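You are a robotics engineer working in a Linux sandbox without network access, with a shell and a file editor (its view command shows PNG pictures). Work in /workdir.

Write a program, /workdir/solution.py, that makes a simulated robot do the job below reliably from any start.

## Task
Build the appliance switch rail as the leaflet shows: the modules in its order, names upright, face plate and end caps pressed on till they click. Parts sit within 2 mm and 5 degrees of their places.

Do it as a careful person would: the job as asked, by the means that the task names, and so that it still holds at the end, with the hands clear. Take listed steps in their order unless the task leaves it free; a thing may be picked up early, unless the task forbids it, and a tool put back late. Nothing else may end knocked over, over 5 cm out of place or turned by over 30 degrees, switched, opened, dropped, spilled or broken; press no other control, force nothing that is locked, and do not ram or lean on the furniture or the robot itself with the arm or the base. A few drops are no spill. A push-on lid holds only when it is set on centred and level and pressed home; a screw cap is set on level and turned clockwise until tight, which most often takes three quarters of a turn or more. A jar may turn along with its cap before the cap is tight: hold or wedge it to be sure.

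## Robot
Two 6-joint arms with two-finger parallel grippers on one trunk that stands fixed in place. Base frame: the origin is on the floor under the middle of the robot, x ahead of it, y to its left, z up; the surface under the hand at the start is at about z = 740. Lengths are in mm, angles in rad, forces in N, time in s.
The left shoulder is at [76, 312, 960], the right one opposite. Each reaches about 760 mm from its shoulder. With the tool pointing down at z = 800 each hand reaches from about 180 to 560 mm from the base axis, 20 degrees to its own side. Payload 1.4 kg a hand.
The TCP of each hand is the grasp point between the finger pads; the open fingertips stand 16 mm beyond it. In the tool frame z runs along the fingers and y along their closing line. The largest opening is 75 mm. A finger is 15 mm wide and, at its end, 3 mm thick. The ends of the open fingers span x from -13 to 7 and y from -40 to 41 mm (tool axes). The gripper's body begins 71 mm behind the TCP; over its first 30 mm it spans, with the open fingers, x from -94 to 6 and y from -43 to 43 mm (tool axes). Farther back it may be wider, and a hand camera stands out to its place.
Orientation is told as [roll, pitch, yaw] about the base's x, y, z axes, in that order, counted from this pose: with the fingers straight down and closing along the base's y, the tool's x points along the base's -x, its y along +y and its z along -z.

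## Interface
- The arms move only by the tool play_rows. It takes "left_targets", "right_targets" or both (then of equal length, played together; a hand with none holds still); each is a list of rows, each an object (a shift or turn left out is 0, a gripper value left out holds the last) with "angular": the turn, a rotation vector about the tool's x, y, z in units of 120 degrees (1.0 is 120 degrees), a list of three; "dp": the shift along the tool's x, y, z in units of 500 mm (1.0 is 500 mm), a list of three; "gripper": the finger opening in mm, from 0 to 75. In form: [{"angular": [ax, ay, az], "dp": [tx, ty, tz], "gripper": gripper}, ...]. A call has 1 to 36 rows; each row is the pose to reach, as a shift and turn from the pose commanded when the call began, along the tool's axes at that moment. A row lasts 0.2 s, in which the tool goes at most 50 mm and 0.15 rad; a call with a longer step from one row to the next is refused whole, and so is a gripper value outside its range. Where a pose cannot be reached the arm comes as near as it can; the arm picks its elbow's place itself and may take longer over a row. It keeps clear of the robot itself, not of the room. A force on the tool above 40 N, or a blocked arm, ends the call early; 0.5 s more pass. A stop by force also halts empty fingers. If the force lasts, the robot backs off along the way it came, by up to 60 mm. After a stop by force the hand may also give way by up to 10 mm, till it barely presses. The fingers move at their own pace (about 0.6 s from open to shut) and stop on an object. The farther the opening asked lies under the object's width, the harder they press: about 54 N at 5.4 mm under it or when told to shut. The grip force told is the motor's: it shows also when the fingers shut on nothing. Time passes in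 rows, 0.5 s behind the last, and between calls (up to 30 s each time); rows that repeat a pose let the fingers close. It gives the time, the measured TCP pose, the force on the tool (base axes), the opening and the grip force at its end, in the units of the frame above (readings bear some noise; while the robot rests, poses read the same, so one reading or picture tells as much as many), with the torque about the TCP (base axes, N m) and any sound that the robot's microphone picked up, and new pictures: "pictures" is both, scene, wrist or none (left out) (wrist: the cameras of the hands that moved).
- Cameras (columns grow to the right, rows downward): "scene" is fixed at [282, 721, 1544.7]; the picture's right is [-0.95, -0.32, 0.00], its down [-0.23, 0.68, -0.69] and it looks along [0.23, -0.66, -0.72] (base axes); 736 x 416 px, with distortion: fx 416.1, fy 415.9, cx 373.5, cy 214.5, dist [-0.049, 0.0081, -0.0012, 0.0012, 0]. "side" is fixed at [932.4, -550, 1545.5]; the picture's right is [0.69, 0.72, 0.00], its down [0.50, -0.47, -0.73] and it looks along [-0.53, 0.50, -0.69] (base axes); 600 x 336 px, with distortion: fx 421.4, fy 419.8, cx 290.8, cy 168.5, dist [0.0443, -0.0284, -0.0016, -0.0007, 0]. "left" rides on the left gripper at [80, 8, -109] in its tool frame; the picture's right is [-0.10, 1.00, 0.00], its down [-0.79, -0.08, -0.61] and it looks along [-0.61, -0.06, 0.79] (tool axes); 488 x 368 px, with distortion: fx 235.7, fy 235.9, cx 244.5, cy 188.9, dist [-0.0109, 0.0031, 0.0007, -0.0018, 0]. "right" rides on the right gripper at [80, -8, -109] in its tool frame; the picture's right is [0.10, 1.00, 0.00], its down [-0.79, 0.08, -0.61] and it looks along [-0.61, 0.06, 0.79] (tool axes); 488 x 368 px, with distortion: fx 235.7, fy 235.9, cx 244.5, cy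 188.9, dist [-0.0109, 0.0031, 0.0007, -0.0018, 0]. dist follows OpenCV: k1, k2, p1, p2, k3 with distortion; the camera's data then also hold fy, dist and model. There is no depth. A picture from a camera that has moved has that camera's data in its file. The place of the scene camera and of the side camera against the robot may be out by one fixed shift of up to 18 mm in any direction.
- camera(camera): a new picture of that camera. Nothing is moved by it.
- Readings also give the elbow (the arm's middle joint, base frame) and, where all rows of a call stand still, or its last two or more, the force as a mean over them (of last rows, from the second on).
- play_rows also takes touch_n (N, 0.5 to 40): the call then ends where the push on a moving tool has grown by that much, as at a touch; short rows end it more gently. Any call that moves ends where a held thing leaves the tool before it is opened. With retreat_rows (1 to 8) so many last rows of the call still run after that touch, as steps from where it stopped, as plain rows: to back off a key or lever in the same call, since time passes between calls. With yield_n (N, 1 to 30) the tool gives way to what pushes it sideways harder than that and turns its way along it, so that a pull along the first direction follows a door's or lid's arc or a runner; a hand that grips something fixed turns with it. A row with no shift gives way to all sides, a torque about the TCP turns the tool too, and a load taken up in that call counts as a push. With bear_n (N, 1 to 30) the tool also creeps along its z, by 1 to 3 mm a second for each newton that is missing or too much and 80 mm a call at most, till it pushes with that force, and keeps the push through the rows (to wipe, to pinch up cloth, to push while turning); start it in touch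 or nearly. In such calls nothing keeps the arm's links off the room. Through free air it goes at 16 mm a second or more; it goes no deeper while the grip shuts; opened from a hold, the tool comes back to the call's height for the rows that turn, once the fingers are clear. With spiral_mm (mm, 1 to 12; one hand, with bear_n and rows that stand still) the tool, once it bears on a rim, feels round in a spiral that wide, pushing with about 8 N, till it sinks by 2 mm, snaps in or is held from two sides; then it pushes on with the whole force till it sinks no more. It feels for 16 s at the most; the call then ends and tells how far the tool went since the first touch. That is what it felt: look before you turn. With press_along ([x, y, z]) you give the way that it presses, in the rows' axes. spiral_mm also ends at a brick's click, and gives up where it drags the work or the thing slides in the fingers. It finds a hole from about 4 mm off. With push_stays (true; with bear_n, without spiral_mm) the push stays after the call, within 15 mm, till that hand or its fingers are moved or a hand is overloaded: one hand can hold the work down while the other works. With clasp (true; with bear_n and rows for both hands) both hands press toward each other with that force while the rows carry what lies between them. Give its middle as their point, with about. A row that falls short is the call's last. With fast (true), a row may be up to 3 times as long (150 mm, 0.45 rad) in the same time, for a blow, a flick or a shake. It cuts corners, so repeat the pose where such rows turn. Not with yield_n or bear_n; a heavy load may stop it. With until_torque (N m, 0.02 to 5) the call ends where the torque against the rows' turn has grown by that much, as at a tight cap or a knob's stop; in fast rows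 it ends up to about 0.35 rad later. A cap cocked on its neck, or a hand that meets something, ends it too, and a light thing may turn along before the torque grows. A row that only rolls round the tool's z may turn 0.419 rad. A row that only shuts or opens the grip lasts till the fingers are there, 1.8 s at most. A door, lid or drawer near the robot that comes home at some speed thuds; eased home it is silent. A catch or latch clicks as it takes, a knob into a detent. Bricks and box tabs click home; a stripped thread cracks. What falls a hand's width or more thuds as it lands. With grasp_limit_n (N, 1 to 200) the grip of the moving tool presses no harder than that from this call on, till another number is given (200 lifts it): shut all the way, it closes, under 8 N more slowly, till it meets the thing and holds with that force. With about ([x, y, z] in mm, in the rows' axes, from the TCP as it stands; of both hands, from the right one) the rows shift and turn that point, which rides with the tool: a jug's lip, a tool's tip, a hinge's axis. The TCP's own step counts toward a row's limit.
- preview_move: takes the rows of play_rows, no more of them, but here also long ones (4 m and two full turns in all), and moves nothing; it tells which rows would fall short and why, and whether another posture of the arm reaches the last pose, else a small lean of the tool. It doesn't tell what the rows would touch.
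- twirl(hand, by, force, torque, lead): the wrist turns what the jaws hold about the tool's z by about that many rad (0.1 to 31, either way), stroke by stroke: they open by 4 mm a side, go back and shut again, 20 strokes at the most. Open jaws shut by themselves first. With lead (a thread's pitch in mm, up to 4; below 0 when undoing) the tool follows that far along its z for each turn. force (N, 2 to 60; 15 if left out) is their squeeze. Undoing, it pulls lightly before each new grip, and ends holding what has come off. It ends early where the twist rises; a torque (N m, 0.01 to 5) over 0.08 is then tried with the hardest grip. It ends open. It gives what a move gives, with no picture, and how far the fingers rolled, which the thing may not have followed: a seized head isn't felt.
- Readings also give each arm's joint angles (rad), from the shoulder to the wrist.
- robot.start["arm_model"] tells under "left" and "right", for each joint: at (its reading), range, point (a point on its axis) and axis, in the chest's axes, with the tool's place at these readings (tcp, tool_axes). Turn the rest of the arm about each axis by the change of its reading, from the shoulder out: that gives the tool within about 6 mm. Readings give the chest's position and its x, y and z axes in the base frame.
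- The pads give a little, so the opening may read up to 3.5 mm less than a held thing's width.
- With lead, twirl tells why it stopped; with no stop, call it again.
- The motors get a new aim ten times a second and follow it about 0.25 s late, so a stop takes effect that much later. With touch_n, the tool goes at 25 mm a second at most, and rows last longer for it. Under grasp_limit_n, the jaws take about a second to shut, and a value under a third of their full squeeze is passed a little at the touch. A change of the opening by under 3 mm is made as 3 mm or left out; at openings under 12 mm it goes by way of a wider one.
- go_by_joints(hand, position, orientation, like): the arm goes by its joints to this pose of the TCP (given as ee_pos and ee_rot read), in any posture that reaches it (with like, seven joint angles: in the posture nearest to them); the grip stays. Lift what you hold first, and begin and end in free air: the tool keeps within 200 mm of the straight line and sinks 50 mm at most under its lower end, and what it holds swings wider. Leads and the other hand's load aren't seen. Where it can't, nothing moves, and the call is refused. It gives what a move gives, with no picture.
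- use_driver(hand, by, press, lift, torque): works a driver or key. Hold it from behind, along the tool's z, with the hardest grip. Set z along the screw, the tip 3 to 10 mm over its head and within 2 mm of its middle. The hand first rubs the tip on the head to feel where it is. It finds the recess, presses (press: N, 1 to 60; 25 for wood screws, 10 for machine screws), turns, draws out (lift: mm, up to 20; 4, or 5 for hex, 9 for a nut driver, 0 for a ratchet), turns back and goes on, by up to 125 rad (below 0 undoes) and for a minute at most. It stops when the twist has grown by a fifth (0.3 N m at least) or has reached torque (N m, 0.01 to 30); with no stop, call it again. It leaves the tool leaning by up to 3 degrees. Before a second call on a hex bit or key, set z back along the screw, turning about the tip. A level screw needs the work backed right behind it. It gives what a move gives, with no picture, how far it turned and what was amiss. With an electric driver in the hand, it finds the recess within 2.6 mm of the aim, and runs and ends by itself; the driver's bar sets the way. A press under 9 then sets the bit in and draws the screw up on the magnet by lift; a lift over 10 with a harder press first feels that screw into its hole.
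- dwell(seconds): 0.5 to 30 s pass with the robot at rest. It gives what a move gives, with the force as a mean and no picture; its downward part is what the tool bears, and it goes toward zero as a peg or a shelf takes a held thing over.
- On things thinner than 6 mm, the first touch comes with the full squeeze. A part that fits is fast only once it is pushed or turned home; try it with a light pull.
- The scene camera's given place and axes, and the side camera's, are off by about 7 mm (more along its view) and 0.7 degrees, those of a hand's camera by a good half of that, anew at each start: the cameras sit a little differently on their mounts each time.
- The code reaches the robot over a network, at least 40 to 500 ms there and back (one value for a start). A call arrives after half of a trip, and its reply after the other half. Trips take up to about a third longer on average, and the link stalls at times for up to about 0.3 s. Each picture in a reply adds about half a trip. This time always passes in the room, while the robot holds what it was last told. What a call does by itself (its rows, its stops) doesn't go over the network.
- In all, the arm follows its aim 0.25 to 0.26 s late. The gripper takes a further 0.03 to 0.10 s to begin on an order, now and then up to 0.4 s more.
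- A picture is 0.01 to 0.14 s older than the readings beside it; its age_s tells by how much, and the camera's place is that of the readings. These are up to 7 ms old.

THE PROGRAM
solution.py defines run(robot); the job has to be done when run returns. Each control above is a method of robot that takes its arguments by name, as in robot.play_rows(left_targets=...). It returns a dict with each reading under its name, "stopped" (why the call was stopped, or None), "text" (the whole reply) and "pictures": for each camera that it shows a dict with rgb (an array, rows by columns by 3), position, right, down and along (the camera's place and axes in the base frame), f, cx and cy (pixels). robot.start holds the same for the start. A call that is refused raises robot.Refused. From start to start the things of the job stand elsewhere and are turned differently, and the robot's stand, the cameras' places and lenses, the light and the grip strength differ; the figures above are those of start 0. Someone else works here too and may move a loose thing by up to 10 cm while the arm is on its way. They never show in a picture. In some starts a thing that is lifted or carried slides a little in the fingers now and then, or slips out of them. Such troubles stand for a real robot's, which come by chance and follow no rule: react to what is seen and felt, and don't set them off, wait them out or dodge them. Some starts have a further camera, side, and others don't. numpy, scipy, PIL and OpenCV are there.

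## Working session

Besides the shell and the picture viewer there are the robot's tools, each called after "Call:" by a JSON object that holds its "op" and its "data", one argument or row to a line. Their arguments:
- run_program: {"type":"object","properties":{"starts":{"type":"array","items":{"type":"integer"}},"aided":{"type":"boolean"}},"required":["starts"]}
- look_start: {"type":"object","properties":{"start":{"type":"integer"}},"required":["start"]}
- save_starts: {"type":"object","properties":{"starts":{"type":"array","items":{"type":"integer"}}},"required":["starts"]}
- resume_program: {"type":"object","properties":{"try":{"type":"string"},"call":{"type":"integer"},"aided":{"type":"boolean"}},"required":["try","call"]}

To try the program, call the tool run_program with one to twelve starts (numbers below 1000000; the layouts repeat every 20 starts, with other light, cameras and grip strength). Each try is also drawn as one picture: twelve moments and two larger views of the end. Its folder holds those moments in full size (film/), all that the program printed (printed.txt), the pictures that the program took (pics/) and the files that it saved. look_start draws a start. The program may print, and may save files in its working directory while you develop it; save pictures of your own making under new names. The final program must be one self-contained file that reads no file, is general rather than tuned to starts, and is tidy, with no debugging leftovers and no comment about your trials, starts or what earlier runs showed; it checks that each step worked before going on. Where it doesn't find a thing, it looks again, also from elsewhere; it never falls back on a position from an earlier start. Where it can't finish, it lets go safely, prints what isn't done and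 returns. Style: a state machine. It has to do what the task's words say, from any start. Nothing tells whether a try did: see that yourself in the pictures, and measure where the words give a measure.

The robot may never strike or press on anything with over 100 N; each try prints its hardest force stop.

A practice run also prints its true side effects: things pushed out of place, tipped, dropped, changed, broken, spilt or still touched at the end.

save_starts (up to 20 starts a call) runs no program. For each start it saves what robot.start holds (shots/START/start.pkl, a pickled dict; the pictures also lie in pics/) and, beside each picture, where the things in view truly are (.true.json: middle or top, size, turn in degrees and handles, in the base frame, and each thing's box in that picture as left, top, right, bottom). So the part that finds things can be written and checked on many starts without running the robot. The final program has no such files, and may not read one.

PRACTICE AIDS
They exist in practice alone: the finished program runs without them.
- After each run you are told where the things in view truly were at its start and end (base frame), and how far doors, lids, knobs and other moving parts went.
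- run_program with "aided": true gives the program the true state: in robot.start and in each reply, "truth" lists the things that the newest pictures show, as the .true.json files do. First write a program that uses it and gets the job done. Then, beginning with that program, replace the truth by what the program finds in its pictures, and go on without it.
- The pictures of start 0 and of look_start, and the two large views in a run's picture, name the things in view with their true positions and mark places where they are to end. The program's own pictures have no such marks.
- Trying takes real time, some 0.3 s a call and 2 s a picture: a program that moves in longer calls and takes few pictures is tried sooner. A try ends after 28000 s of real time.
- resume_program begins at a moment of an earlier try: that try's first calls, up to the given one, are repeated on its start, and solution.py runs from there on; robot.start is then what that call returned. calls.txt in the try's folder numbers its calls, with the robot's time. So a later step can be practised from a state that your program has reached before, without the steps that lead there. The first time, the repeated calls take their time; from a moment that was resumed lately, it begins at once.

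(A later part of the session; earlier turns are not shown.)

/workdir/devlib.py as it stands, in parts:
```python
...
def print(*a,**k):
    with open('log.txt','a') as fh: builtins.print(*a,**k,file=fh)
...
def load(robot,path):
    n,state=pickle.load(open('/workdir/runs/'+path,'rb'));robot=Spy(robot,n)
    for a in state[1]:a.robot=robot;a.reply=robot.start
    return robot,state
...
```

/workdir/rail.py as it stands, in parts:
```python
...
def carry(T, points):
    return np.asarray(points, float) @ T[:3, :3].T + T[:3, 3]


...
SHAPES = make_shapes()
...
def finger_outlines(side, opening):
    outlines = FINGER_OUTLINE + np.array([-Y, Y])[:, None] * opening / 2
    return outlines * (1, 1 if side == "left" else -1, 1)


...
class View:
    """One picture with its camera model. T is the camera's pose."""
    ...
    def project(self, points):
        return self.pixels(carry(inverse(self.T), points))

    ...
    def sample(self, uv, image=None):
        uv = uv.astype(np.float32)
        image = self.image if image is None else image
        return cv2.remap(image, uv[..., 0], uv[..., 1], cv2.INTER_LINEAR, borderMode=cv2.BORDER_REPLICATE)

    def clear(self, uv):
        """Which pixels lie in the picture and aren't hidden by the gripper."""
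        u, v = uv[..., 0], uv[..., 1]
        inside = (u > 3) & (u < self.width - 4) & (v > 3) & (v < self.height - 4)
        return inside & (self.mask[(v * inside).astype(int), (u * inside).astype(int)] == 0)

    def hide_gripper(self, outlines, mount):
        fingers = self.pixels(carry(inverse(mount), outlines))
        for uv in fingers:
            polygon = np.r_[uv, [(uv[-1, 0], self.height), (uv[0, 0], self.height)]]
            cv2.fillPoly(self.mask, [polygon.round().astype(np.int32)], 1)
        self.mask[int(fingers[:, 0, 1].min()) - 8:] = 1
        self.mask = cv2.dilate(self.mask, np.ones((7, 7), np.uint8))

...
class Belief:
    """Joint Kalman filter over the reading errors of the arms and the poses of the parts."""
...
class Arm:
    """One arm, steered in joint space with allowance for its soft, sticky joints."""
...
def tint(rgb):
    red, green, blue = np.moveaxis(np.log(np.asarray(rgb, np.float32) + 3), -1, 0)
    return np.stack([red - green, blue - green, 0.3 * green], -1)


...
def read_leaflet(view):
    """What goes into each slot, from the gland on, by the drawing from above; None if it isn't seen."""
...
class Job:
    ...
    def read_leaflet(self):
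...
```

View /workdir/v/a.jpg

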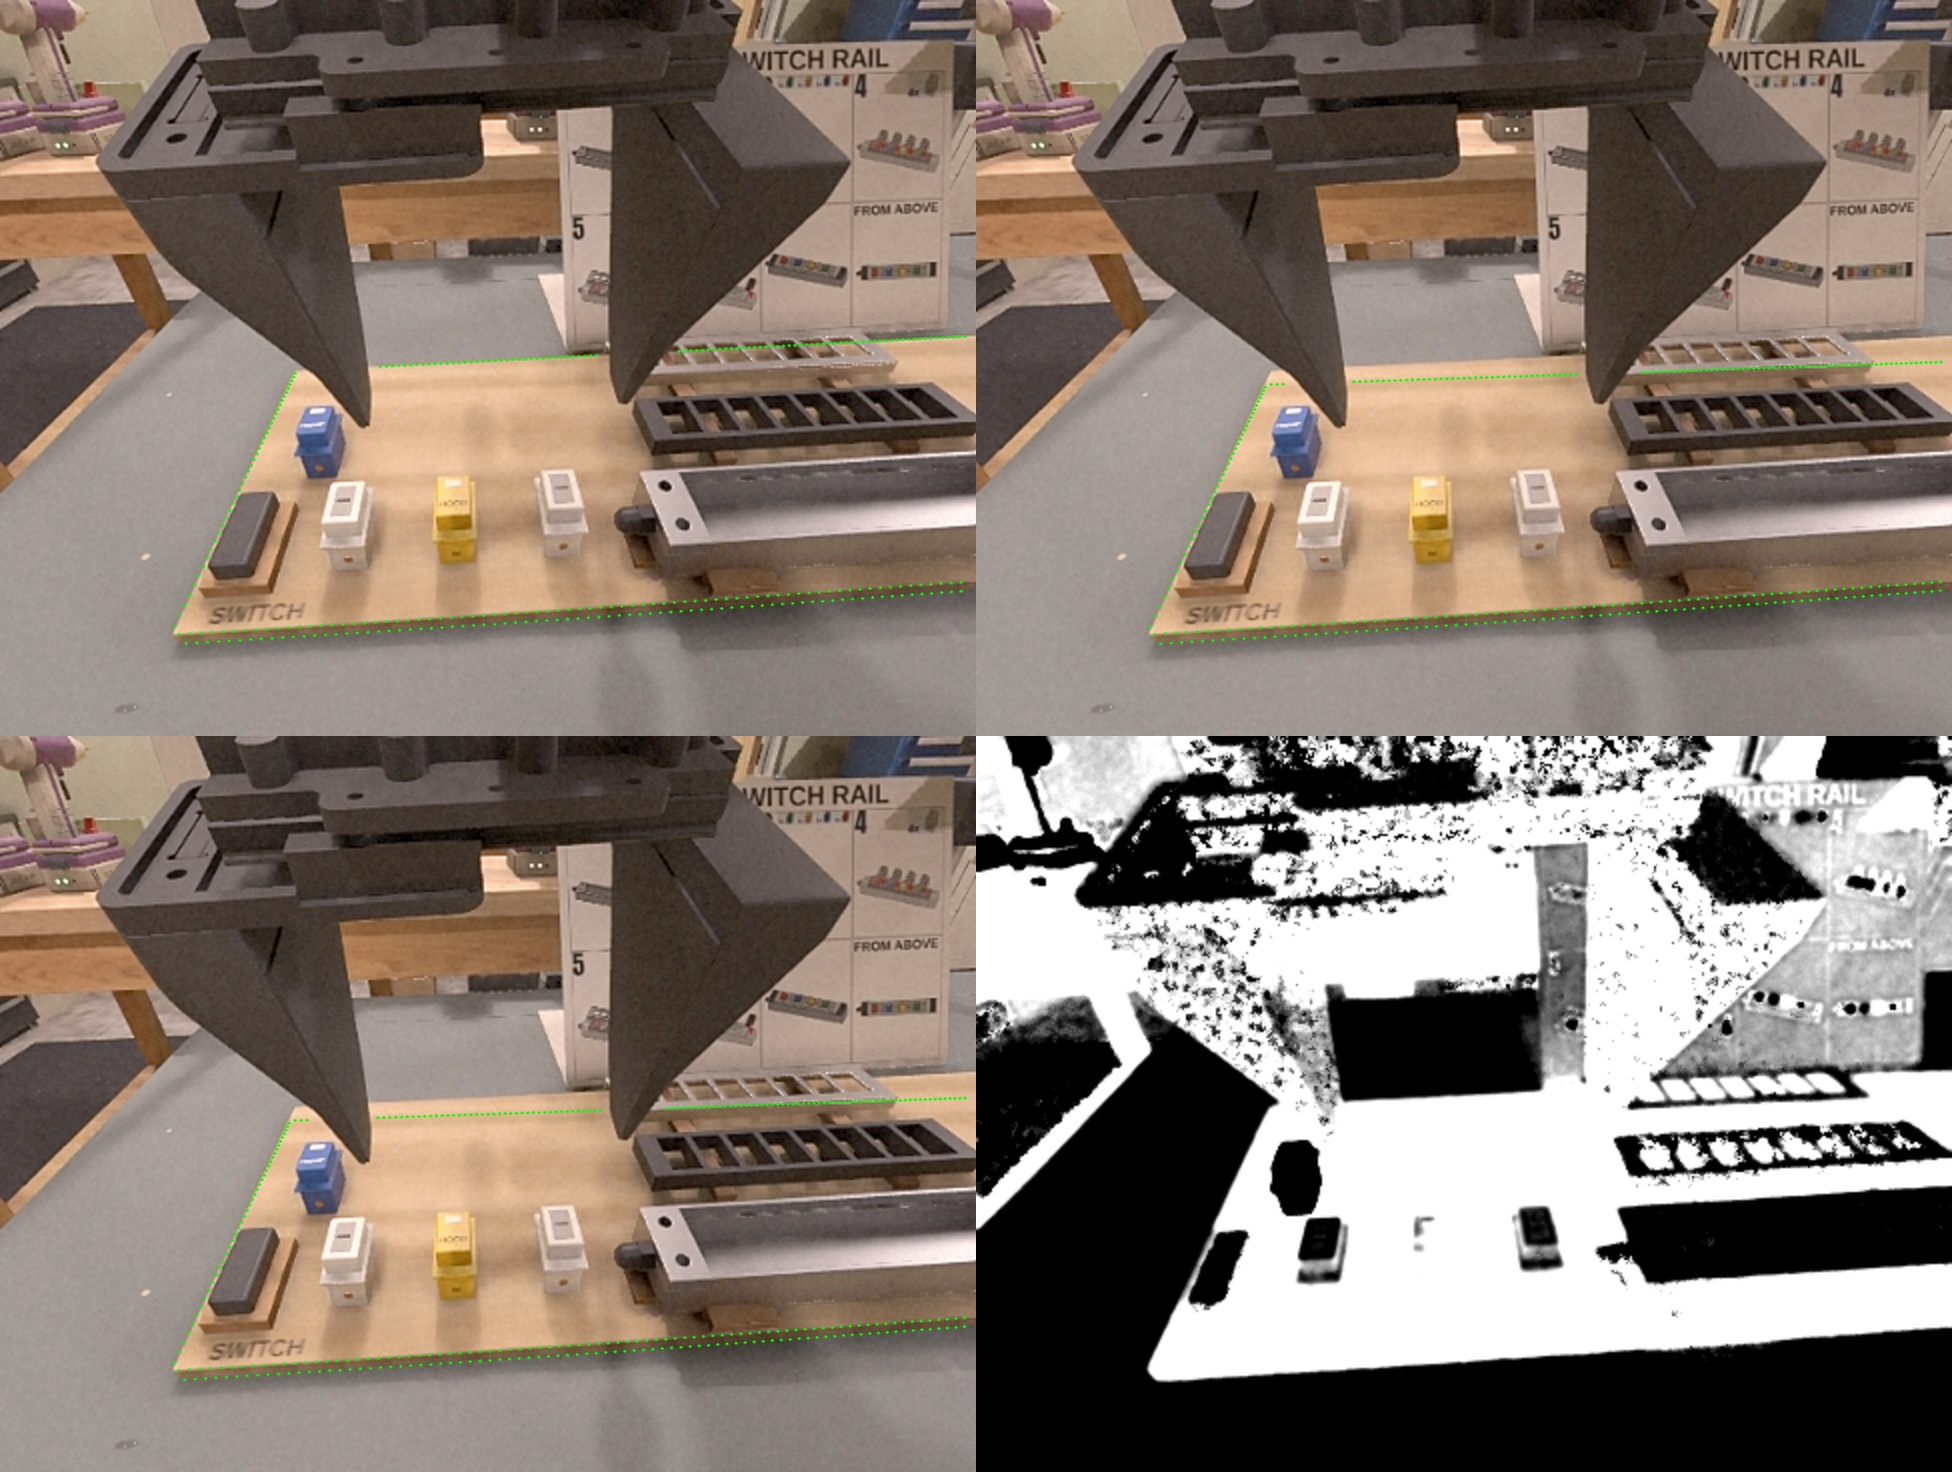

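```bash
cd /workdir; cat > sv6.py <<'E'
import glob,pickle
from rail import *
np.set_printoptions(precision=2,suppress=True,linewidth=200)
rows=[]
for f in sorted(glob.glob('tmp/sv_02[45]*')):
    BT,V=pickle.load(open(f,'rb'))
    for k in(0,3):
        v=V[k];sh=tint(cv2.GaussianBlur(v.rgb,(0,0),1.))
        def at(P):
            uv=v.project(carry(BT,P));ok=v.clear(uv);return v.sample(uv[ok][None],sh)[0][:,:2]
        b=SHAPES['board'];top=b.points[:,2]==0;P,N=b.points[top],b.normals[top,1]
        inner=at(P-6*N);far=N[:,0]>.5
        tab=at((P+25*N-12*Z)[~far]);pap=at(np.array([(135,y,0) for y in range(-60,80,5)]))
        w=np.median(inner,0);t=np.median(tab,0);d=w-t;f_=lambda s:(s-t)@d/(d@d)
        print(f[7:-4],k,'wood',w,'table',t,'inner pct',np.percentile(f_(inner),[10,25,90]),'table',np.percentile(f_(tab),[50,95]),'paper',np.percentile(f_(pap),[50,90]) if len(pap) else '')
E
python sv6.py | awk 'NR%3==0'
```

```text
024_start401 0 wood [ 0.25 -0.3 ] table [ 0.06 -0.07] inner pct [0.47 0.93 1.31] table [0.   0.06] paper [0.3  0.44]
024_start402 3 wood [ 0.22 -0.26] table [0. 0.] inner pct [0.55 0.86 1.22] table [-0.    0.02] paper [0.46 0.6 ]
024_start404 0 wood [ 0.19 -0.22] table [-0.01  0.02] inner pct [0.61 0.89 1.22] table [-0.    0.03] paper [0.35 0.47]
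024_start405 3 wood [ 0.22 -0.24] table [0.01 0.02] inner pct [0.69 0.88 1.24] table [0.01 0.04] paper [0.54 0.64]
024_start407 0 wood [ 0.2  -0.31] table [ 0.   -0.06] inner pct [0.48 0.88 1.21] table [0.   0.05] paper [0.37 0.47]
024_start408 3 wood [ 0.24 -0.29] table [ 0.04 -0.05] inner pct [0.68 0.86 1.26] table [-0.    0.02] paper [0.61 0.76]
024_start410 0 wood [ 0.2  -0.28] table [ 0.01 -0.04] inner pct [0.44 0.88 1.21] table [0.   0.05] paper [0.26 0.38]
024_start411 3 wood [ 0.15 -0.22] table [-0.05  0.03] inner pct [0.68 0.83 1.24] table [0.   0.02] paper [0.58 0.78]
025_start413 0 wood [ 0.25 -0.27] table [ 0.04 -0.02] inner pct [0.82 0.86 1.19] table [-0.    0.05] paper [0.33 0.44]
025_start414 3 wood [ 0.24 -0.33] table [ 0.03 -0.07] inner pct [0.66 0.85 1.23] table [0.   0.03] paper [0.66 0.84]
025_start416 0 wood [ 0.24 -0.28] table [ 0.05 -0.03] inner pct [0.4  0.87 1.19] table [-0.    0.04] paper [0.31 0.37]
025_start417 3 wood [ 0.24 -0.28] table [ 0.04 -0.02] inner pct [0.61 0.87 1.24] table [-0.    0.03] paper [0.55 0.62]
025_start419 0 wood [ 0.16 -0.21] table [-0.06  0.06] inner pct [0.46 0.87 1.15] table [-0.    0.02] paper [0.3  0.38]
025_start420 3 wood [ 0.22 -0.3 ] table [ 0.03 -0.06] inner pct [0.57 0.82 1.25] table [-0.    0.05] paper [0.51 0.7 ]
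025_start422 0 wood [ 0.25 -0.3 ] table [ 0.05 -0.07] inner pct [0.49 0.89 1.24] table [0.01 0.02] paper [0.2  0.37]
025_start423 3 wood [ 0.25 -0.3 ] table [ 0.06 -0.06] inner pct [0.55 0.84 1.3 ] table [-0.    0.03] paper [0.64 0.77]
```

```bash
cd /workdir; cat > mklf.py <<'E'
"""collects leaflet pictures: camera calls that are not looks"""
from devlib import *
import glob,json
out=[]
for run in sorted(os.listdir('runs')):
    if int(run[:3])<16 or run[:3] in('021','022') or not os.path.exists(f'runs/{run}/start.pkl'):continue
    fs=[f for f in sorted(glob.glob(f'runs/{run}/pics/*.json')) if '/000_' not in f and 'true' not in f]
    class R:start=pickle.load(open(f'runs/{run}/start.pkl','rb'))
    arms=None
    for f in fs:
        d=json.load(open(f))
        if d['along'][2]>-0.45 and d['along'][0]>.7:
            arms=arms or {s:Arm(R,s,Belief()) for s in('left','right')};a=arms[f.split('_')[-1][:-5]]
            d['rgb']=cv2.imread(f[:-4]+'png')[...,::-1].copy();v=View(d);v.hide_gripper(finger_outlines(a.side,75),a.mount);out.append((f,v))
pickle.dump(out,open('tmp/leaf.pkl','wb'));print(len(out))
E
python mklf.py; cat > lf1.py <<'E'
import pickle,time
from rail import *
import collections
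c=collections.Counter()
for f,v in pickle.load(open('tmp/leaf.pkl','rb')):
    r=read_leaflet(v);k='none' if r is None else 'ok' if r==['red','pale','blue','pale','yellow','pale','green','pale'] else 'BAD';c[k]+=1
    if k!='ok':print(f,k,r)
print(c)
E
python lf1.py
```

```text
637
runs/018_start40/pics/017_right.json none None
runs/018_start47/pics/010_left.json none None
runs/018_start47/pics/017_right.json none None
runs/018_start47/pics/022_right.json none None
runs/018_start52/pics/010_left.json none None
runs/018_start52/pics/015_left.json none None
runs/018_start53/pics/010_left.json none None
runs/018_start53/pics/018_right.json none None
runs/018_start53/pics/023_right.json none None
runs/018_start54/pics/010_left.json none None
runs/018_start54/pics/017_right.json none None
runs/019_start100/pics/028_left.json none None
runs/019_start100/pics/032_left.json none None
runs/019_start100/pics/038_left.json none None
runs/019_start100/pics/041_left.json none None
runs/019_start100/pics/043_left.json none None
runs/019_start100/pics/045_left.json BAD ['pale', 'green', 'pale', 'yellow', 'pale', 'blue', 'pale', 'red']
runs/019_start100/pics/049_left.json none None
runs/019_start100/pics/054_left.json none None
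runs/019_start100/pics/057_left.json none None
runs/019_start100/pics/384_right.json none None
runs/019_start101/pics/017_left.json none None
runs/019_start101/pics/020_left.json none None
runs/019_start101/pics/025_left.json none None
runs/019_start101/pics/027_left.json BAD ['pale', 'pale', 'pale', 'green', 'yellow', 'pale', 'blue', 'red']
runs/019_start101/pics/030_left.json none None
runs/019_start101/pics/032_left.json none None
runs/019_start101/pics/034_left.json none None
runs/019_start101/pics/036_left.json none None
runs/019_start101/pics/039_left.json none None
runs/019_start101/pics/043_left.json none None
runs/019_start101/pics/049_left.json none None
runs/019_start101/pics/051_left.json none None
runs/019_start101/pics/054_left.json none None
runs/019_start101/pics/057_left.json none None
runs/019_start101/pics/060_left.json none None
runs/019_start101/pics/063_left.json none None
runs/019_start101/pics/066_left.json none None
runs/019_start102/pics/028_left.json none None
runs/019_start102/pics/032_left.json none None
runs/019_start102/pics/037_left.json none None
runs/019_start102/pics/043_left.json none None
runs/019_start102/pics/046_left.json none None
runs/019_start102/pics/048_left.json none None
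runs/019_start102/pics/052_left.json none None
runs/019_start102/pics/063_left.json none None
runs/019_start102/pics/066_left.json none None
runs/019_start103/pics/038_left.json none None
runs/019_start103/pics/044_left.json none None
runs/019_start103/pics/047_left.json none None
runs/019_start103/pics/049_left.json none None
runs/019_start103/pics/051_left.json none None
runs/019_start103/pics/054_left.json none None
runs/019_start103/pics/057_left.json none None
runs/019_start103/pics/063_left.json none None
runs/019_start103/pics/066_left.json none None
runs/019_start104/pics/017_left.json none None
runs/019_start104/pics/020_left.json none None
runs/019_start104/pics/025_left.json none None
runs/019_start104/pics/027_left.json none None
runs/019_start104/pics/030_left.json none None
runs/019_start104/pics/032_left.json none None
runs/019_start104/pics/037_left.json none None
runs/019_start104/pics/039_left.json none None
runs/019_start104/pics/043_left.json none None
runs/019_start104/pics/049_left.json none None
runs/019_start104/pics/052_left.json none None
runs/019_start104/pics/054_left.json none None
runs/019_start104/pics/056_left.json none None
runs/019_start104/pics/059_left.json none None
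runs/019_start104/pics/062_left.json none None
runs/019_start104/pics/065_left.json none None
runs/019_start104/pics/068_left.json none None
runs/019_start104/pics/071_left.json none None
runs/019_start113/pics/007_right.json none None
runs/019_start113/pics/010_right.json none None
runs/019_start113/pics/023_left.json none None
runs/019_start113/pics/031_left.json none None
runs/019_start113/pics/034_left.json none None
runs/019_start113/pics/036_left.json none None
runs/019_start113/pics/038_left.json none None
runs/019_start113/pics/043_left.json none None
runs/019_start113/pics/049_left.json none None
runs/019_start113/pics/052_left.json BAD ['pale', 'pale', 'red', 'pale', 'blue', 'yellow', 'pale', 'green']
runs/019_start113/pics/057_left.json none None
runs/019_start113/pics/060_left.json none None
runs/019_start113/pics/069_left.json none None
runs/019_start113/pics/072_left.json none None
runs/019_start113/pics/341_right.json none None
runs/023_start307/pics/025_left.json none None
runs/023_start307/pics/028_left.json none None
runs/023_start307/pics/030_left.json none None
runs/023_start307/pics/032_left.json none None
runs/023_start307/pics/035_left.json none None
runs/023_start307/pics/039_left.json none None
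runs/023_start307/pics/045_left.json none None
runs/023_start307/pics/048_left.json none None
runs/023_start307/pics/050_left.json none None
runs/023_start307/pics/052_left.json none None
runs/023_start307/pics/056_left.json none None
runs/023_start307/pics/068_left.json none None
runs/023_start307/pics/071_left.json none None
runs/023_start307/pics/361_right.json none None
runs/023_start308/pics/010_right.json none None
runs/023_start308/pics/025_left.json none None
runs/023_start308/pics/028_left.json none None
runs/023_start308/pics/030_left.json none None
runs/023_start308/pics/032_left.json none None
runs/023_start308/pics/035_left.json none None
runs/023_start308/pics/037_left.json none None
runs/023_start308/pics/039_left.json none None
runs/023_start308/pics/043_left.json none None
runs/023_start308/pics/050_left.json none None
runs/023_start308/pics/053_left.json BAD ['pale', 'pale', 'red', 'pale', 'blue', 'yellow', 'pale', 'green']
runs/023_start308/pics/055_left.json BAD ['pale', 'pale', 'red', 'pale', 'blue', 'yellow', 'pale', 'green']
runs/023_start308/pics/059_left.json none None
runs/023_start308/pics/067_left.json none None
runs/023_start308/pics/070_left.json none None
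runs/023_start308/pics/498_right.json none None
runs/023_start309/pics/034_left.json none None
runs/023_start309/pics/040_left.json none None
runs/023_start309/pics/043_left.json none None
runs/023_start309/pics/045_left.json none None
runs/023_start309/pics/049_left.json none None
runs/023_start309/pics/059_left.json none None
runs/023_start309/pics/062_left.json none None
runs/023_start310/pics/028_left.json none None
runs/023_start310/pics/032_left.json none None
runs/023_start310/pics/038_left.json none None
runs/023_start310/pics/041_left.json none None
runs/023_start310/pics/043_left.json none None
runs/023_start310/pics/047_left.json none None
runs/023_start310/pics/057_left.json none None
runs/023_start310/pics/060_left.json none None
runs/023_start310/pics/371_right.json none None
runs/023_start311/pics/025_left.json none None
runs/023_start311/pics/028_left.json none None
runs/023_start311/pics/032_left.json none None
runs/023_start311/pics/038_left.json none None
runs/023_start311/pics/041_left.json none None
runs/023_start311/pics/043_left.json none None
runs/023_start311/pics/047_left.json none None
runs/023_start311/pics/054_left.json none None
runs/023_start311/pics/057_left.json none None
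runs/023_start312/pics/017_left.json none None
runs/023_start312/pics/020_left.json none None
runs/023_start312/pics/025_left.json none None
runs/023_start312/pics/028_left.json none None
runs/023_start312/pics/030_left.json none None
runs/023_start312/pics/032_left.json none None
runs/023_start312/pics/035_left.json none None
runs/023_start312/pics/037_left.json none None
runs/023_start312/pics/039_left.json none None
runs/023_start312/pics/042_left.json none None
runs/023_start312/pics/046_left.json none None
runs/023_start312/pics/052_left.json none None
runs/023_start312/pics/055_left.json none None
runs/023_start312/pics/057_left.json none None
runs/023_start312/pics/059_left.json none None
runs/023_start312/pics/063_left.json none None
runs/023_start312/pics/065_left.json none None
runs/023_start312/pics/068_left.json none None
runs/023_start312/pics/070_left.json none None
runs/023_start312/pics/072_left.json none None
runs/023_start312/pics/075_left.json none None
runs/023_start312/pics/077_left.json none None
runs/023_start312/pics/079_left.json none None
runs/023_start312/pics/082_left.json none None
runs/023_start312/pics/084_left.json none None
runs/023_start312/pics/087_left.json none None
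runs/023_start312/pics/089_left.json none None
runs/023_start312/pics/091_left.json none None
runs/023_start312/pics/094_left.json none None
runs/023_start312/pics/096_left.json none None
runs/023_start312/pics/099_left.json none None
runs/023_start312/pics/101_left.json none None
runs/023_start312/pics/103_left.json none None
runs/023_start312/pics/106_left.json none None
runs/023_start312/pics/108_left.json none None
runs/023_start312/pics/110_left.json none None
runs/023_start312/pics/112_left.json none None
runs/023_start312/pics/115_left.json none None
runs/023_start312/pics/117_left.json none None
runs/023_start312/pics/119_left.json none None
runs/023_start312/pics/121_left.json none None
runs/023_start312/pics/124_left.json none None
runs/023_start312/pics/126_left.json none None
runs/023_start312/pics/130_left.json none None
runs/023_start314/pics/007_right.json none None
runs/023_start314/pics/025_left.json none None
runs/023_start314/pics/027_left.json none None
runs/023_start314/pics/030_left.json none None
runs/023_start314/pics/032_left.json none None
runs/023_start314/pics/035_left.json none None
runs/023_start314/pics/039_left.json none None
runs/023_start314/pics/045_left.json none None
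runs/023_start314/pics/048_left.json none None
runs/023_start314/pics/050_left.json none None
runs/023_start314/pics/052_left.json none None
runs/023_start314/pics/056_left.json none None
runs/023_start314/pics/064_left.json none None
runs/023_start314/pics/067_left.json none None
runs/023_start314/pics/426_right.json none None
runs/023_start315/pics/017_left.json none None
runs/023_start315/pics/027_left.json none None
runs/023_start315/pics/030_left.json none None
runs/023_start315/pics/032_left.json none None
runs/023_start315/pics/034_left.json none None
runs/023_start315/pics/037_left.json none None
runs/023_start315/pics/041_left.json none None
runs/023_start315/pics/047_left.json none None
runs/023_start315/pics/050_left.json none None
runs/023_start315/pics/052_left.json none None
runs/023_start315/pics/063_left.json none None
runs/023_start315/pics/066_left.json none None
runs/023_start315/pics/069_left.json none None
runs/023_start315/pics/074_left.json none None
runs/023_start315/pics/077_left.json none None
runs/023_start315/pics/080_left.json none None
runs/023_start316/pics/025_left.json none None
runs/023_start316/pics/027_left.json none None
runs/023_start316/pics/030_left.json none None
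runs/023_start316/pics/032_left.json none None
runs/023_start316/pics/034_left.json none None
runs/023_start316/pics/038_left.json none None
runs/023_start316/pics/044_left.json none None
runs/023_start316/pics/047_left.json BAD ['pale', 'pale', 'red', 'pale', 'blue', 'yellow', 'pale', 'green']
runs/023_start316/pics/053_left.json BAD ['pale', 'pale', 'red', 'pale', 'blue', 'yellow', 'pale', 'green']
runs/023_start316/pics/063_left.json BAD ['pale', 'pale', 'pale', 'pale', 'red', 'blue', 'yellow', 'green']
runs/023_start316/pics/066_left.json none None
runs/023_start317/pics/025_left.json none None
runs/023_start317/pics/028_left.json none None
runs/023_start317/pics/030_left.json none None
runs/023_start317/pics/032_left.json none None
runs/023_start317/pics/036_left.json none None
runs/023_start317/pics/042_left.json none None
runs/023_start317/pics/045_left.json BAD ['pale', 'pale', 'red', 'pale', 'blue', 'yellow', 'pale', 'green']
runs/023_start317/pics/047_left.json BAD ['pale', 'pale', 'red', 'pale', 'blue', 'yellow', 'pale', 'green']
runs/023_start317/pics/051_left.json none None
runs/023_start317/pics/061_left.json none None
runs/023_start317/pics/064_left.json none None
runs/023_start318/pics/025_left.json BAD ['pale', 'pale', 'pale', 'red', 'blue', 'pale', 'yellow', 'green']
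runs/023_start318/pics/027_left.json BAD ['pale', 'pale', 'red', 'pale', 'blue', 'yellow', 'pale', 'green']
runs/023_start318/pics/030_left.json BAD ['pale', 'pale', 'red', 'pale', 'blue', 'yellow', 'pale', 'green']
runs/023_start318/pics/032_left.json BAD ['pale', 'pale', 'red', 'pale', 'blue', 'yellow', 'pale', 'green']
runs/023_start318/pics/034_left.json BAD ['pale', 'pale', 'red', 'pale', 'blue', 'yellow', 'pale', 'green']
runs/023_start318/pics/036_left.json BAD ['pale', 'pale', 'pale', 'red', 'blue', 'pale', 'yellow', 'green']
runs/023_start318/pics/039_left.json BAD ['pale', 'pale', 'red', 'pale', 'blue', 'yellow', 'pale', 'green']
runs/023_start318/pics/043_left.json none None
runs/023_start318/pics/049_left.json none None
runs/023_start318/pics/051_left.json none None
runs/023_start318/pics/054_left.json none None
runs/023_start318/pics/056_left.json none None
runs/023_start318/pics/070_left.json none None
runs/023_start318/pics/073_left.json none None
runs/023_start319/pics/007_right.json none None
runs/023_start319/pics/010_right.json none None
runs/023_start319/pics/025_left.json none None
runs/023_start319/pics/028_left.json none None
runs/023_start319/pics/032_left.json none None
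runs/023_start319/pics/038_left.json none None
runs/023_start319/pics/041_left.json BAD ['pale', 'pale', 'red', 'pale', 'blue', 'yellow', 'pale', 'green']
runs/023_start319/pics/043_left.json none None
runs/023_start319/pics/047_left.json BAD ['pale', 'pale', 'red', 'pale', 'blue', 'yellow', 'pale', 'green']
runs/023_start319/pics/054_left.json none None
runs/023_start319/pics/057_left.json BAD ['pale', 'pale', 'red', 'pale', 'blue', 'yellow', 'pale', 'green']
runs/023_start319/pics/411_right.json none None
runs/024_start400/pics/027_left.json none None
runs/024_start400/pics/037_left.json none None
runs/024_start400/pics/041_left.json none None
runs/024_start400/pics/047_left.json none None
runs/024_start400/pics/050_left.json none None
runs/024_start400/pics/052_left.json none None
runs/024_start400/pics/056_left.json none None
runs/024_start400/pics/068_left.json none None
runs/024_start400/pics/071_left.json BAD ['pale', 'pale', 'pale', 'pale', 'red', 'blue', 'yellow', 'green']
runs/024_start401/pics/017_left.json none None
runs/024_start401/pics/020_left.json none None
runs/024_start401/pics/025_left.json none None
runs/024_start401/pics/028_left.json none None
runs/024_start401/pics/030_left.json none None
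runs/024_start401/pics/032_left.json none None
runs/024_start401/pics/035_left.json none None
runs/024_start401/pics/037_left.json none None
runs/024_start401/pics/041_left.json none None
runs/024_start401/pics/047_left.json none None
runs/024_start401/pics/050_left.json none None
runs/024_start401/pics/052_left.json none None
runs/024_start401/pics/054_left.json none None
runs/024_start401/pics/058_left.json none None
runs/024_start401/pics/060_left.json none None
runs/024_start401/pics/064_left.json none None
runs/024_start401/pics/067_left.json none None
runs/024_start402/pics/028_left.json none None
runs/024_start402/pics/032_left.json none None
runs/024_start402/pics/038_left.json none None
runs/024_start402/pics/041_left.json none None
runs/024_start402/pics/043_left.json none None
runs/024_start402/pics/047_left.json none None
runs/024_start402/pics/059_left.json none None
runs/024_start402/pics/062_left.json none None
runs/024_start403/pics/039_left.json none None
runs/024_start403/pics/045_left.json none None
runs/024_start403/pics/048_left.json none None
runs/024_start403/pics/050_left.json none None
runs/024_start403/pics/054_left.json none None
runs/024_start403/pics/064_left.json none None
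runs/024_start403/pics/067_left.json none None
runs/024_start404/pics/020_left.json none None
runs/024_start404/pics/025_left.json none None
runs/024_start404/pics/028_left.json none None
runs/024_start404/pics/030_left.json none None
runs/024_start404/pics/034_left.json none None
runs/024_start404/pics/040_left.json none None
runs/024_start404/pics/043_left.json none None
runs/024_start404/pics/045_left.json none None
runs/024_start404/pics/049_left.json none None
runs/024_start404/pics/052_left.json none None
runs/024_start404/pics/054_left.json none None
runs/024_start404/pics/057_left.json none None
runs/024_start404/pics/060_left.json none None
runs/024_start405/pics/032_left.json BAD ['pale', 'green', 'pale', 'yellow', 'pale', 'blue', 'pale', 'red']
runs/024_start405/pics/036_left.json none None
runs/024_start405/pics/042_left.json none None
runs/024_start405/pics/045_left.json none None
runs/024_start405/pics/048_left.json none None
runs/024_start405/pics/052_left.json none None
runs/024_start405/pics/064_left.json none None
runs/024_start405/pics/067_left.json none None
runs/024_start406/pics/010_right.json none None
runs/024_start406/pics/025_left.json none None
runs/024_start406/pics/027_left.json none None
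runs/024_start406/pics/030_left.json none None
runs/024_start406/pics/032_left.json none None
runs/024_start406/pics/034_left.json none None
runs/024_start406/pics/038_left.json none None
runs/024_start406/pics/044_left.json none None
runs/024_start406/pics/047_left.json none None
runs/024_start406/pics/049_left.json none None
runs/024_start406/pics/051_left.json none None
runs/024_start406/pics/055_left.json none None
runs/024_start406/pics/060_left.json none None
runs/024_start406/pics/063_left.json none None
runs/024_start407/pics/025_left.json none None
runs/024_start407/pics/028_left.json none None
runs/024_start407/pics/030_left.json none None
runs/024_start407/pics/032_left.json none None
runs/024_start407/pics/036_left.json none None
runs/024_start407/pics/042_left.json none None
runs/024_start407/pics/045_left.json none None
runs/024_start407/pics/047_left.json none None
runs/024_start407/pics/049_left.json none None
runs/024_start407/pics/053_left.json none None
runs/024_start407/pics/063_left.json none None
runs/024_start407/pics/066_left.json none None
runs/024_start408/pics/007_right.json none None
runs/024_start408/pics/010_right.json none None
runs/024_start408/pics/025_left.json none None
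runs/024_start408/pics/028_left.json none None
runs/024_start408/pics/030_left.json none None
runs/024_start408/pics/032_left.json none None
runs/024_start408/pics/036_left.json none None
runs/024_start408/pics/043_left.json none None
runs/024_start408/pics/045_left.json BAD ['pale', 'pale', 'pale', 'pale', 'red', 'blue', 'yellow', 'green']
runs/024_start408/pics/048_left.json BAD ['pale', 'pale', 'red', 'pale', 'blue', 'yellow', 'pale', 'green']
runs/024_start408/pics/051_left.json none None
runs/024_start408/pics/057_left.json none None
runs/024_start408/pics/060_left.json none None
runs/024_start409/pics/028_left.json none None
runs/024_start409/pics/030_left.json none None
runs/024_start409/pics/034_left.json none None
runs/024_start409/pics/040_left.json none None
runs/024_start409/pics/043_left.json none None
runs/024_start409/pics/045_left.json none None
runs/024_start409/pics/047_left.json none None
runs/024_start409/pics/051_left.json none None
runs/024_start409/pics/064_left.json none None
runs/024_start409/pics/067_left.json none None
runs/024_start410/pics/036_left.json none None
runs/024_start410/pics/040_left.json none None
runs/024_start410/pics/046_left.json none None
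runs/024_start410/pics/048_left.json none None
runs/024_start410/pics/051_left.json none None
runs/024_start410/pics/054_left.json none None
runs/024_start410/pics/062_left.json none None
runs/024_start410/pics/065_left.json none None
runs/024_start411/pics/025_left.json none None
runs/024_start411/pics/028_left.json none None
runs/024_start411/pics/030_left.json none None
runs/024_start411/pics/032_left.json none None
runs/024_start411/pics/035_left.json none None
runs/024_start411/pics/040_left.json none None
runs/024_start411/pics/042_left.json none None
runs/024_start411/pics/046_left.json none None
runs/024_start411/pics/052_left.json none None
runs/024_start411/pics/055_left.json none None
runs/024_start411/pics/057_left.json none None
runs/024_start411/pics/061_left.json none None
runs/024_start411/pics/069_left.json none None
runs/024_start411/pics/072_left.json none None
runs/025_start412/pics/018_left.json none None
runs/025_start412/pics/020_left.json none None
runs/025_start412/pics/025_left.json none None
runs/025_start412/pics/028_left.json none None
runs/025_start412/pics/030_left.json none None
runs/025_start412/pics/034_left.json none None
runs/025_start412/pics/040_left.json none None
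runs/025_start412/pics/043_left.json none None
runs/025_start412/pics/045_left.json none None
runs/025_start412/pics/047_left.json none None
runs/025_start412/pics/051_left.json none None
runs/025_start412/pics/054_left.json none None
runs/025_start412/pics/057_left.json none None
runs/025_start412/pics/060_left.json none None
runs/025_start413/pics/007_right.json none None
runs/025_start413/pics/010_right.json none None
runs/025_start413/pics/025_left.json none None
runs/025_start413/pics/027_left.json none None
runs/025_start413/pics/030_left.json none None
runs/025_start413/pics/032_left.json none None
runs/025_start413/pics/034_left.json none None
runs/025_start413/pics/038_left.json none None
runs/025_start413/pics/044_left.json none None
runs/025_start413/pics/055_left.json none None
runs/025_start413/pics/067_left.json BAD ['pale', 'pale', 'red', 'pale', 'blue', 'yellow', 'pale', 'green']
runs/025_start413/pics/070_left.json BAD ['pale', 'pale', 'red', 'pale', 'blue', 'yellow', 'pale', 'green']
runs/025_start413/pics/345_right.json none None
runs/025_start414/pics/010_right.json none None
runs/025_start414/pics/038_left.json none None
runs/025_start414/pics/044_left.json none None
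runs/025_start414/pics/047_left.json none None
runs/025_start414/pics/049_left.json none None
runs/025_start414/pics/053_left.json none None
runs/025_start414/pics/060_left.json none None
runs/025_start414/pics/063_left.json none None
runs/025_start414/pics/300_right.json none None
runs/025_start415/pics/020_left.json none None
runs/025_start415/pics/028_left.json none None
runs/025_start415/pics/040_left.json none None
runs/025_start415/pics/042_left.json none None
runs/025_start415/pics/046_left.json none None
runs/025_start415/pics/056_left.json none None
runs/025_start415/pics/059_left.json none None
runs/025_start416/pics/039_left.json none None
runs/025_start416/pics/043_right.json none None
runs/025_start417/pics/025_left.json none None
runs/025_start417/pics/028_left.json none None
runs/025_start417/pics/030_left.json none None
runs/025_start417/pics/032_left.json none None
runs/025_start417/pics/035_left.json none None
runs/025_start417/pics/037_left.json none None
runs/025_start417/pics/048_left.json none None
runs/025_start417/pics/050_left.json none None
runs/025_start417/pics/052_left.json none None
runs/025_start417/pics/056_left.json none None
runs/025_start417/pics/063_left.json none None
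runs/025_start417/pics/065_left.json BAD ['pale', 'pale', 'red', 'pale', 'blue', 'yellow', 'pale', 'green']
runs/025_start417/pics/068_left.json BAD ['pale', 'pale', 'red', 'pale', 'blue', 'yellow', 'pale', 'green']
runs/025_start417/pics/070_left.json BAD ['pale', 'pale', 'pale', 'pale', 'red', 'blue', 'yellow', 'green']
runs/025_start417/pics/074_left.json none None
runs/025_start417/pics/081_left.json none None
runs/025_start417/pics/084_left.json none None
runs/025_start418/pics/025_left.json BAD ['pale', 'pale', 'pale', 'pale', 'red', 'blue', 'yellow', 'green']
runs/025_start418/pics/028_left.json BAD ['pale', 'pale', 'pale', 'red', 'blue', 'pale', 'yellow', 'green']
runs/025_start418/pics/030_left.json BAD ['pale', 'pale', 'pale', 'pale', 'red', 'blue', 'yellow', 'green']
runs/025_start418/pics/032_left.json BAD ['pale', 'pale', 'red', 'pale', 'blue', 'yellow', 'pale', 'green']
runs/025_start418/pics/035_left.json BAD ['pale', 'pale', 'red', 'pale', 'blue', 'yellow', 'pale', 'green']
runs/025_start418/pics/037_left.json BAD ['pale', 'pale', 'red', 'pale', 'blue', 'yellow', 'pale', 'green']
runs/025_start418/pics/039_left.json BAD ['pale', 'pale', 'red', 'pale', 'blue', 'yellow', 'pale', 'green']
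runs/025_start418/pics/042_left.json BAD ['pale', 'pale', 'red', 'pale', 'blue', 'yellow', 'pale', 'green']
runs/025_start418/pics/046_left.json none None
runs/025_start418/pics/052_left.json none None
runs/025_start418/pics/055_left.json none None
runs/025_start418/pics/057_left.json none None
runs/025_start418/pics/059_left.json none None
runs/025_start418/pics/063_left.json none None
runs/025_start418/pics/071_left.json none None
runs/025_start418/pics/074_left.json none None
runs/025_start418/pics/342_right.json none None
runs/025_start419/pics/007_right.json none None
runs/025_start419/pics/010_right.json none None
runs/025_start419/pics/025_left.json none None
runs/025_start419/pics/028_left.json none None
runs/025_start419/pics/030_left.json none None
runs/025_start419/pics/033_left.json none None
runs/025_start419/pics/035_left.json none None
runs/025_start419/pics/039_left.json none None
runs/025_start419/pics/046_left.json none None
runs/025_start419/pics/049_left.json none None
runs/025_start419/pics/051_left.json none None
runs/025_start419/pics/054_left.json none None
runs/025_start419/pics/058_left.json BAD ['pale', 'pale', 'red', 'pale', 'blue', 'yellow', 'pale', 'green']
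runs/025_start419/pics/066_left.json none None
runs/025_start419/pics/069_left.json none None
runs/025_start419/pics/332_right.json none None
runs/025_start420/pics/027_left.json none None
runs/025_start420/pics/034_left.json none None
runs/025_start420/pics/037_left.json none None
runs/025_start420/pics/041_left.json none None
runs/025_start420/pics/047_left.json none None
runs/025_start420/pics/050_left.json none None
runs/025_start420/pics/052_left.json none None
runs/025_start420/pics/056_left.json none None
runs/025_start420/pics/063_left.json none None
runs/025_start420/pics/066_left.json none None
runs/025_start420/pics/321_right.json none None
runs/025_start421/pics/017_left.json none None
runs/025_start421/pics/020_left.json none None
runs/025_start421/pics/023_left.json BAD ['pale', 'green', 'pale', 'yellow', 'pale', 'blue', 'pale', 'red']
runs/025_start421/pics/025_left.json none None
runs/025_start421/pics/028_left.json none None
runs/025_start421/pics/030_left.json none None
runs/025_start421/pics/032_left.json none None
runs/025_start421/pics/035_left.json none None
runs/025_start421/pics/039_left.json none None
runs/025_start421/pics/045_left.json none None
runs/025_start421/pics/048_left.json none None
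runs/025_start421/pics/050_left.json none None
runs/025_start421/pics/054_left.json none None
runs/025_start421/pics/056_left.json none None
runs/025_start421/pics/059_left.json none None
runs/025_start421/pics/062_left.json none None
runs/025_start422/pics/028_left.json none None
runs/025_start422/pics/032_left.json none None
runs/025_start422/pics/038_left.json none None
runs/025_start422/pics/041_left.json none None
runs/025_start422/pics/043_left.json none None
runs/025_start422/pics/047_left.json none None
runs/025_start422/pics/055_left.json none None
runs/025_start422/pics/058_left.json none None
runs/025_start423/pics/035_left.json none None
runs/025_start423/pics/039_left.json none None
runs/025_start423/pics/045_left.json none None
runs/025_start423/pics/048_left.json none None
runs/025_start423/pics/050_left.json none None
runs/025_start423/pics/054_left.json none None
runs/025_start423/pics/061_left.json none None
runs/025_start423/pics/064_left.json none None
Counter({'none': 499, 'ok': 99, 'BAD': 39})
```

```bash
cd /workdir; cat > lf2.py <<'E'
import pickle
from rail import *
L=pickle.load(open('tmp/leaf.pkl','rb'))
first={}
for f,v in L:
    if v.T[2,2]>-0.15 and v.T[0,2]>.95:first.setdefault(f.split('/')[1],[]).append((f,v))
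print(len(first),sum(len(x) for x in first.values()))
ims=[]
for run in['024_start400','024_start403','025_start421','025_start416','025_start418','024_start405']:
    if run not in first:continue
    f,v=first[run][0]
    rgb = cv2.GaussianBlur(v.rgb, (0, 0), 1.0)
    shade = tint(rgb) - tint(cv2.morphologyEx(cv2.GaussianBlur(rgb, (0, 0), 1.5), cv2.MORPH_CLOSE, np.ones((31, 31))))
    ink = np.clip(-shade[..., 2] / 0.3/2*255,0,255).astype(np.uint8)
    a=cv2.rotate(v.rgb[...,::-1],cv2.ROTATE_180)[200:310,200:];b=cv2.rotate(ink,cv2.ROTATE_180)[200:310,200:,None].repeat(3,2)
    ims.append(cv2.resize(np.hstack([a,b]),None,fx=3,fy=3,interpolation=cv2.INTER_CUBIC))
cv2.imwrite('v/a.jpg',np.vstack(ims[:4]))
E
python lf2.py
```

```text
47 54
```

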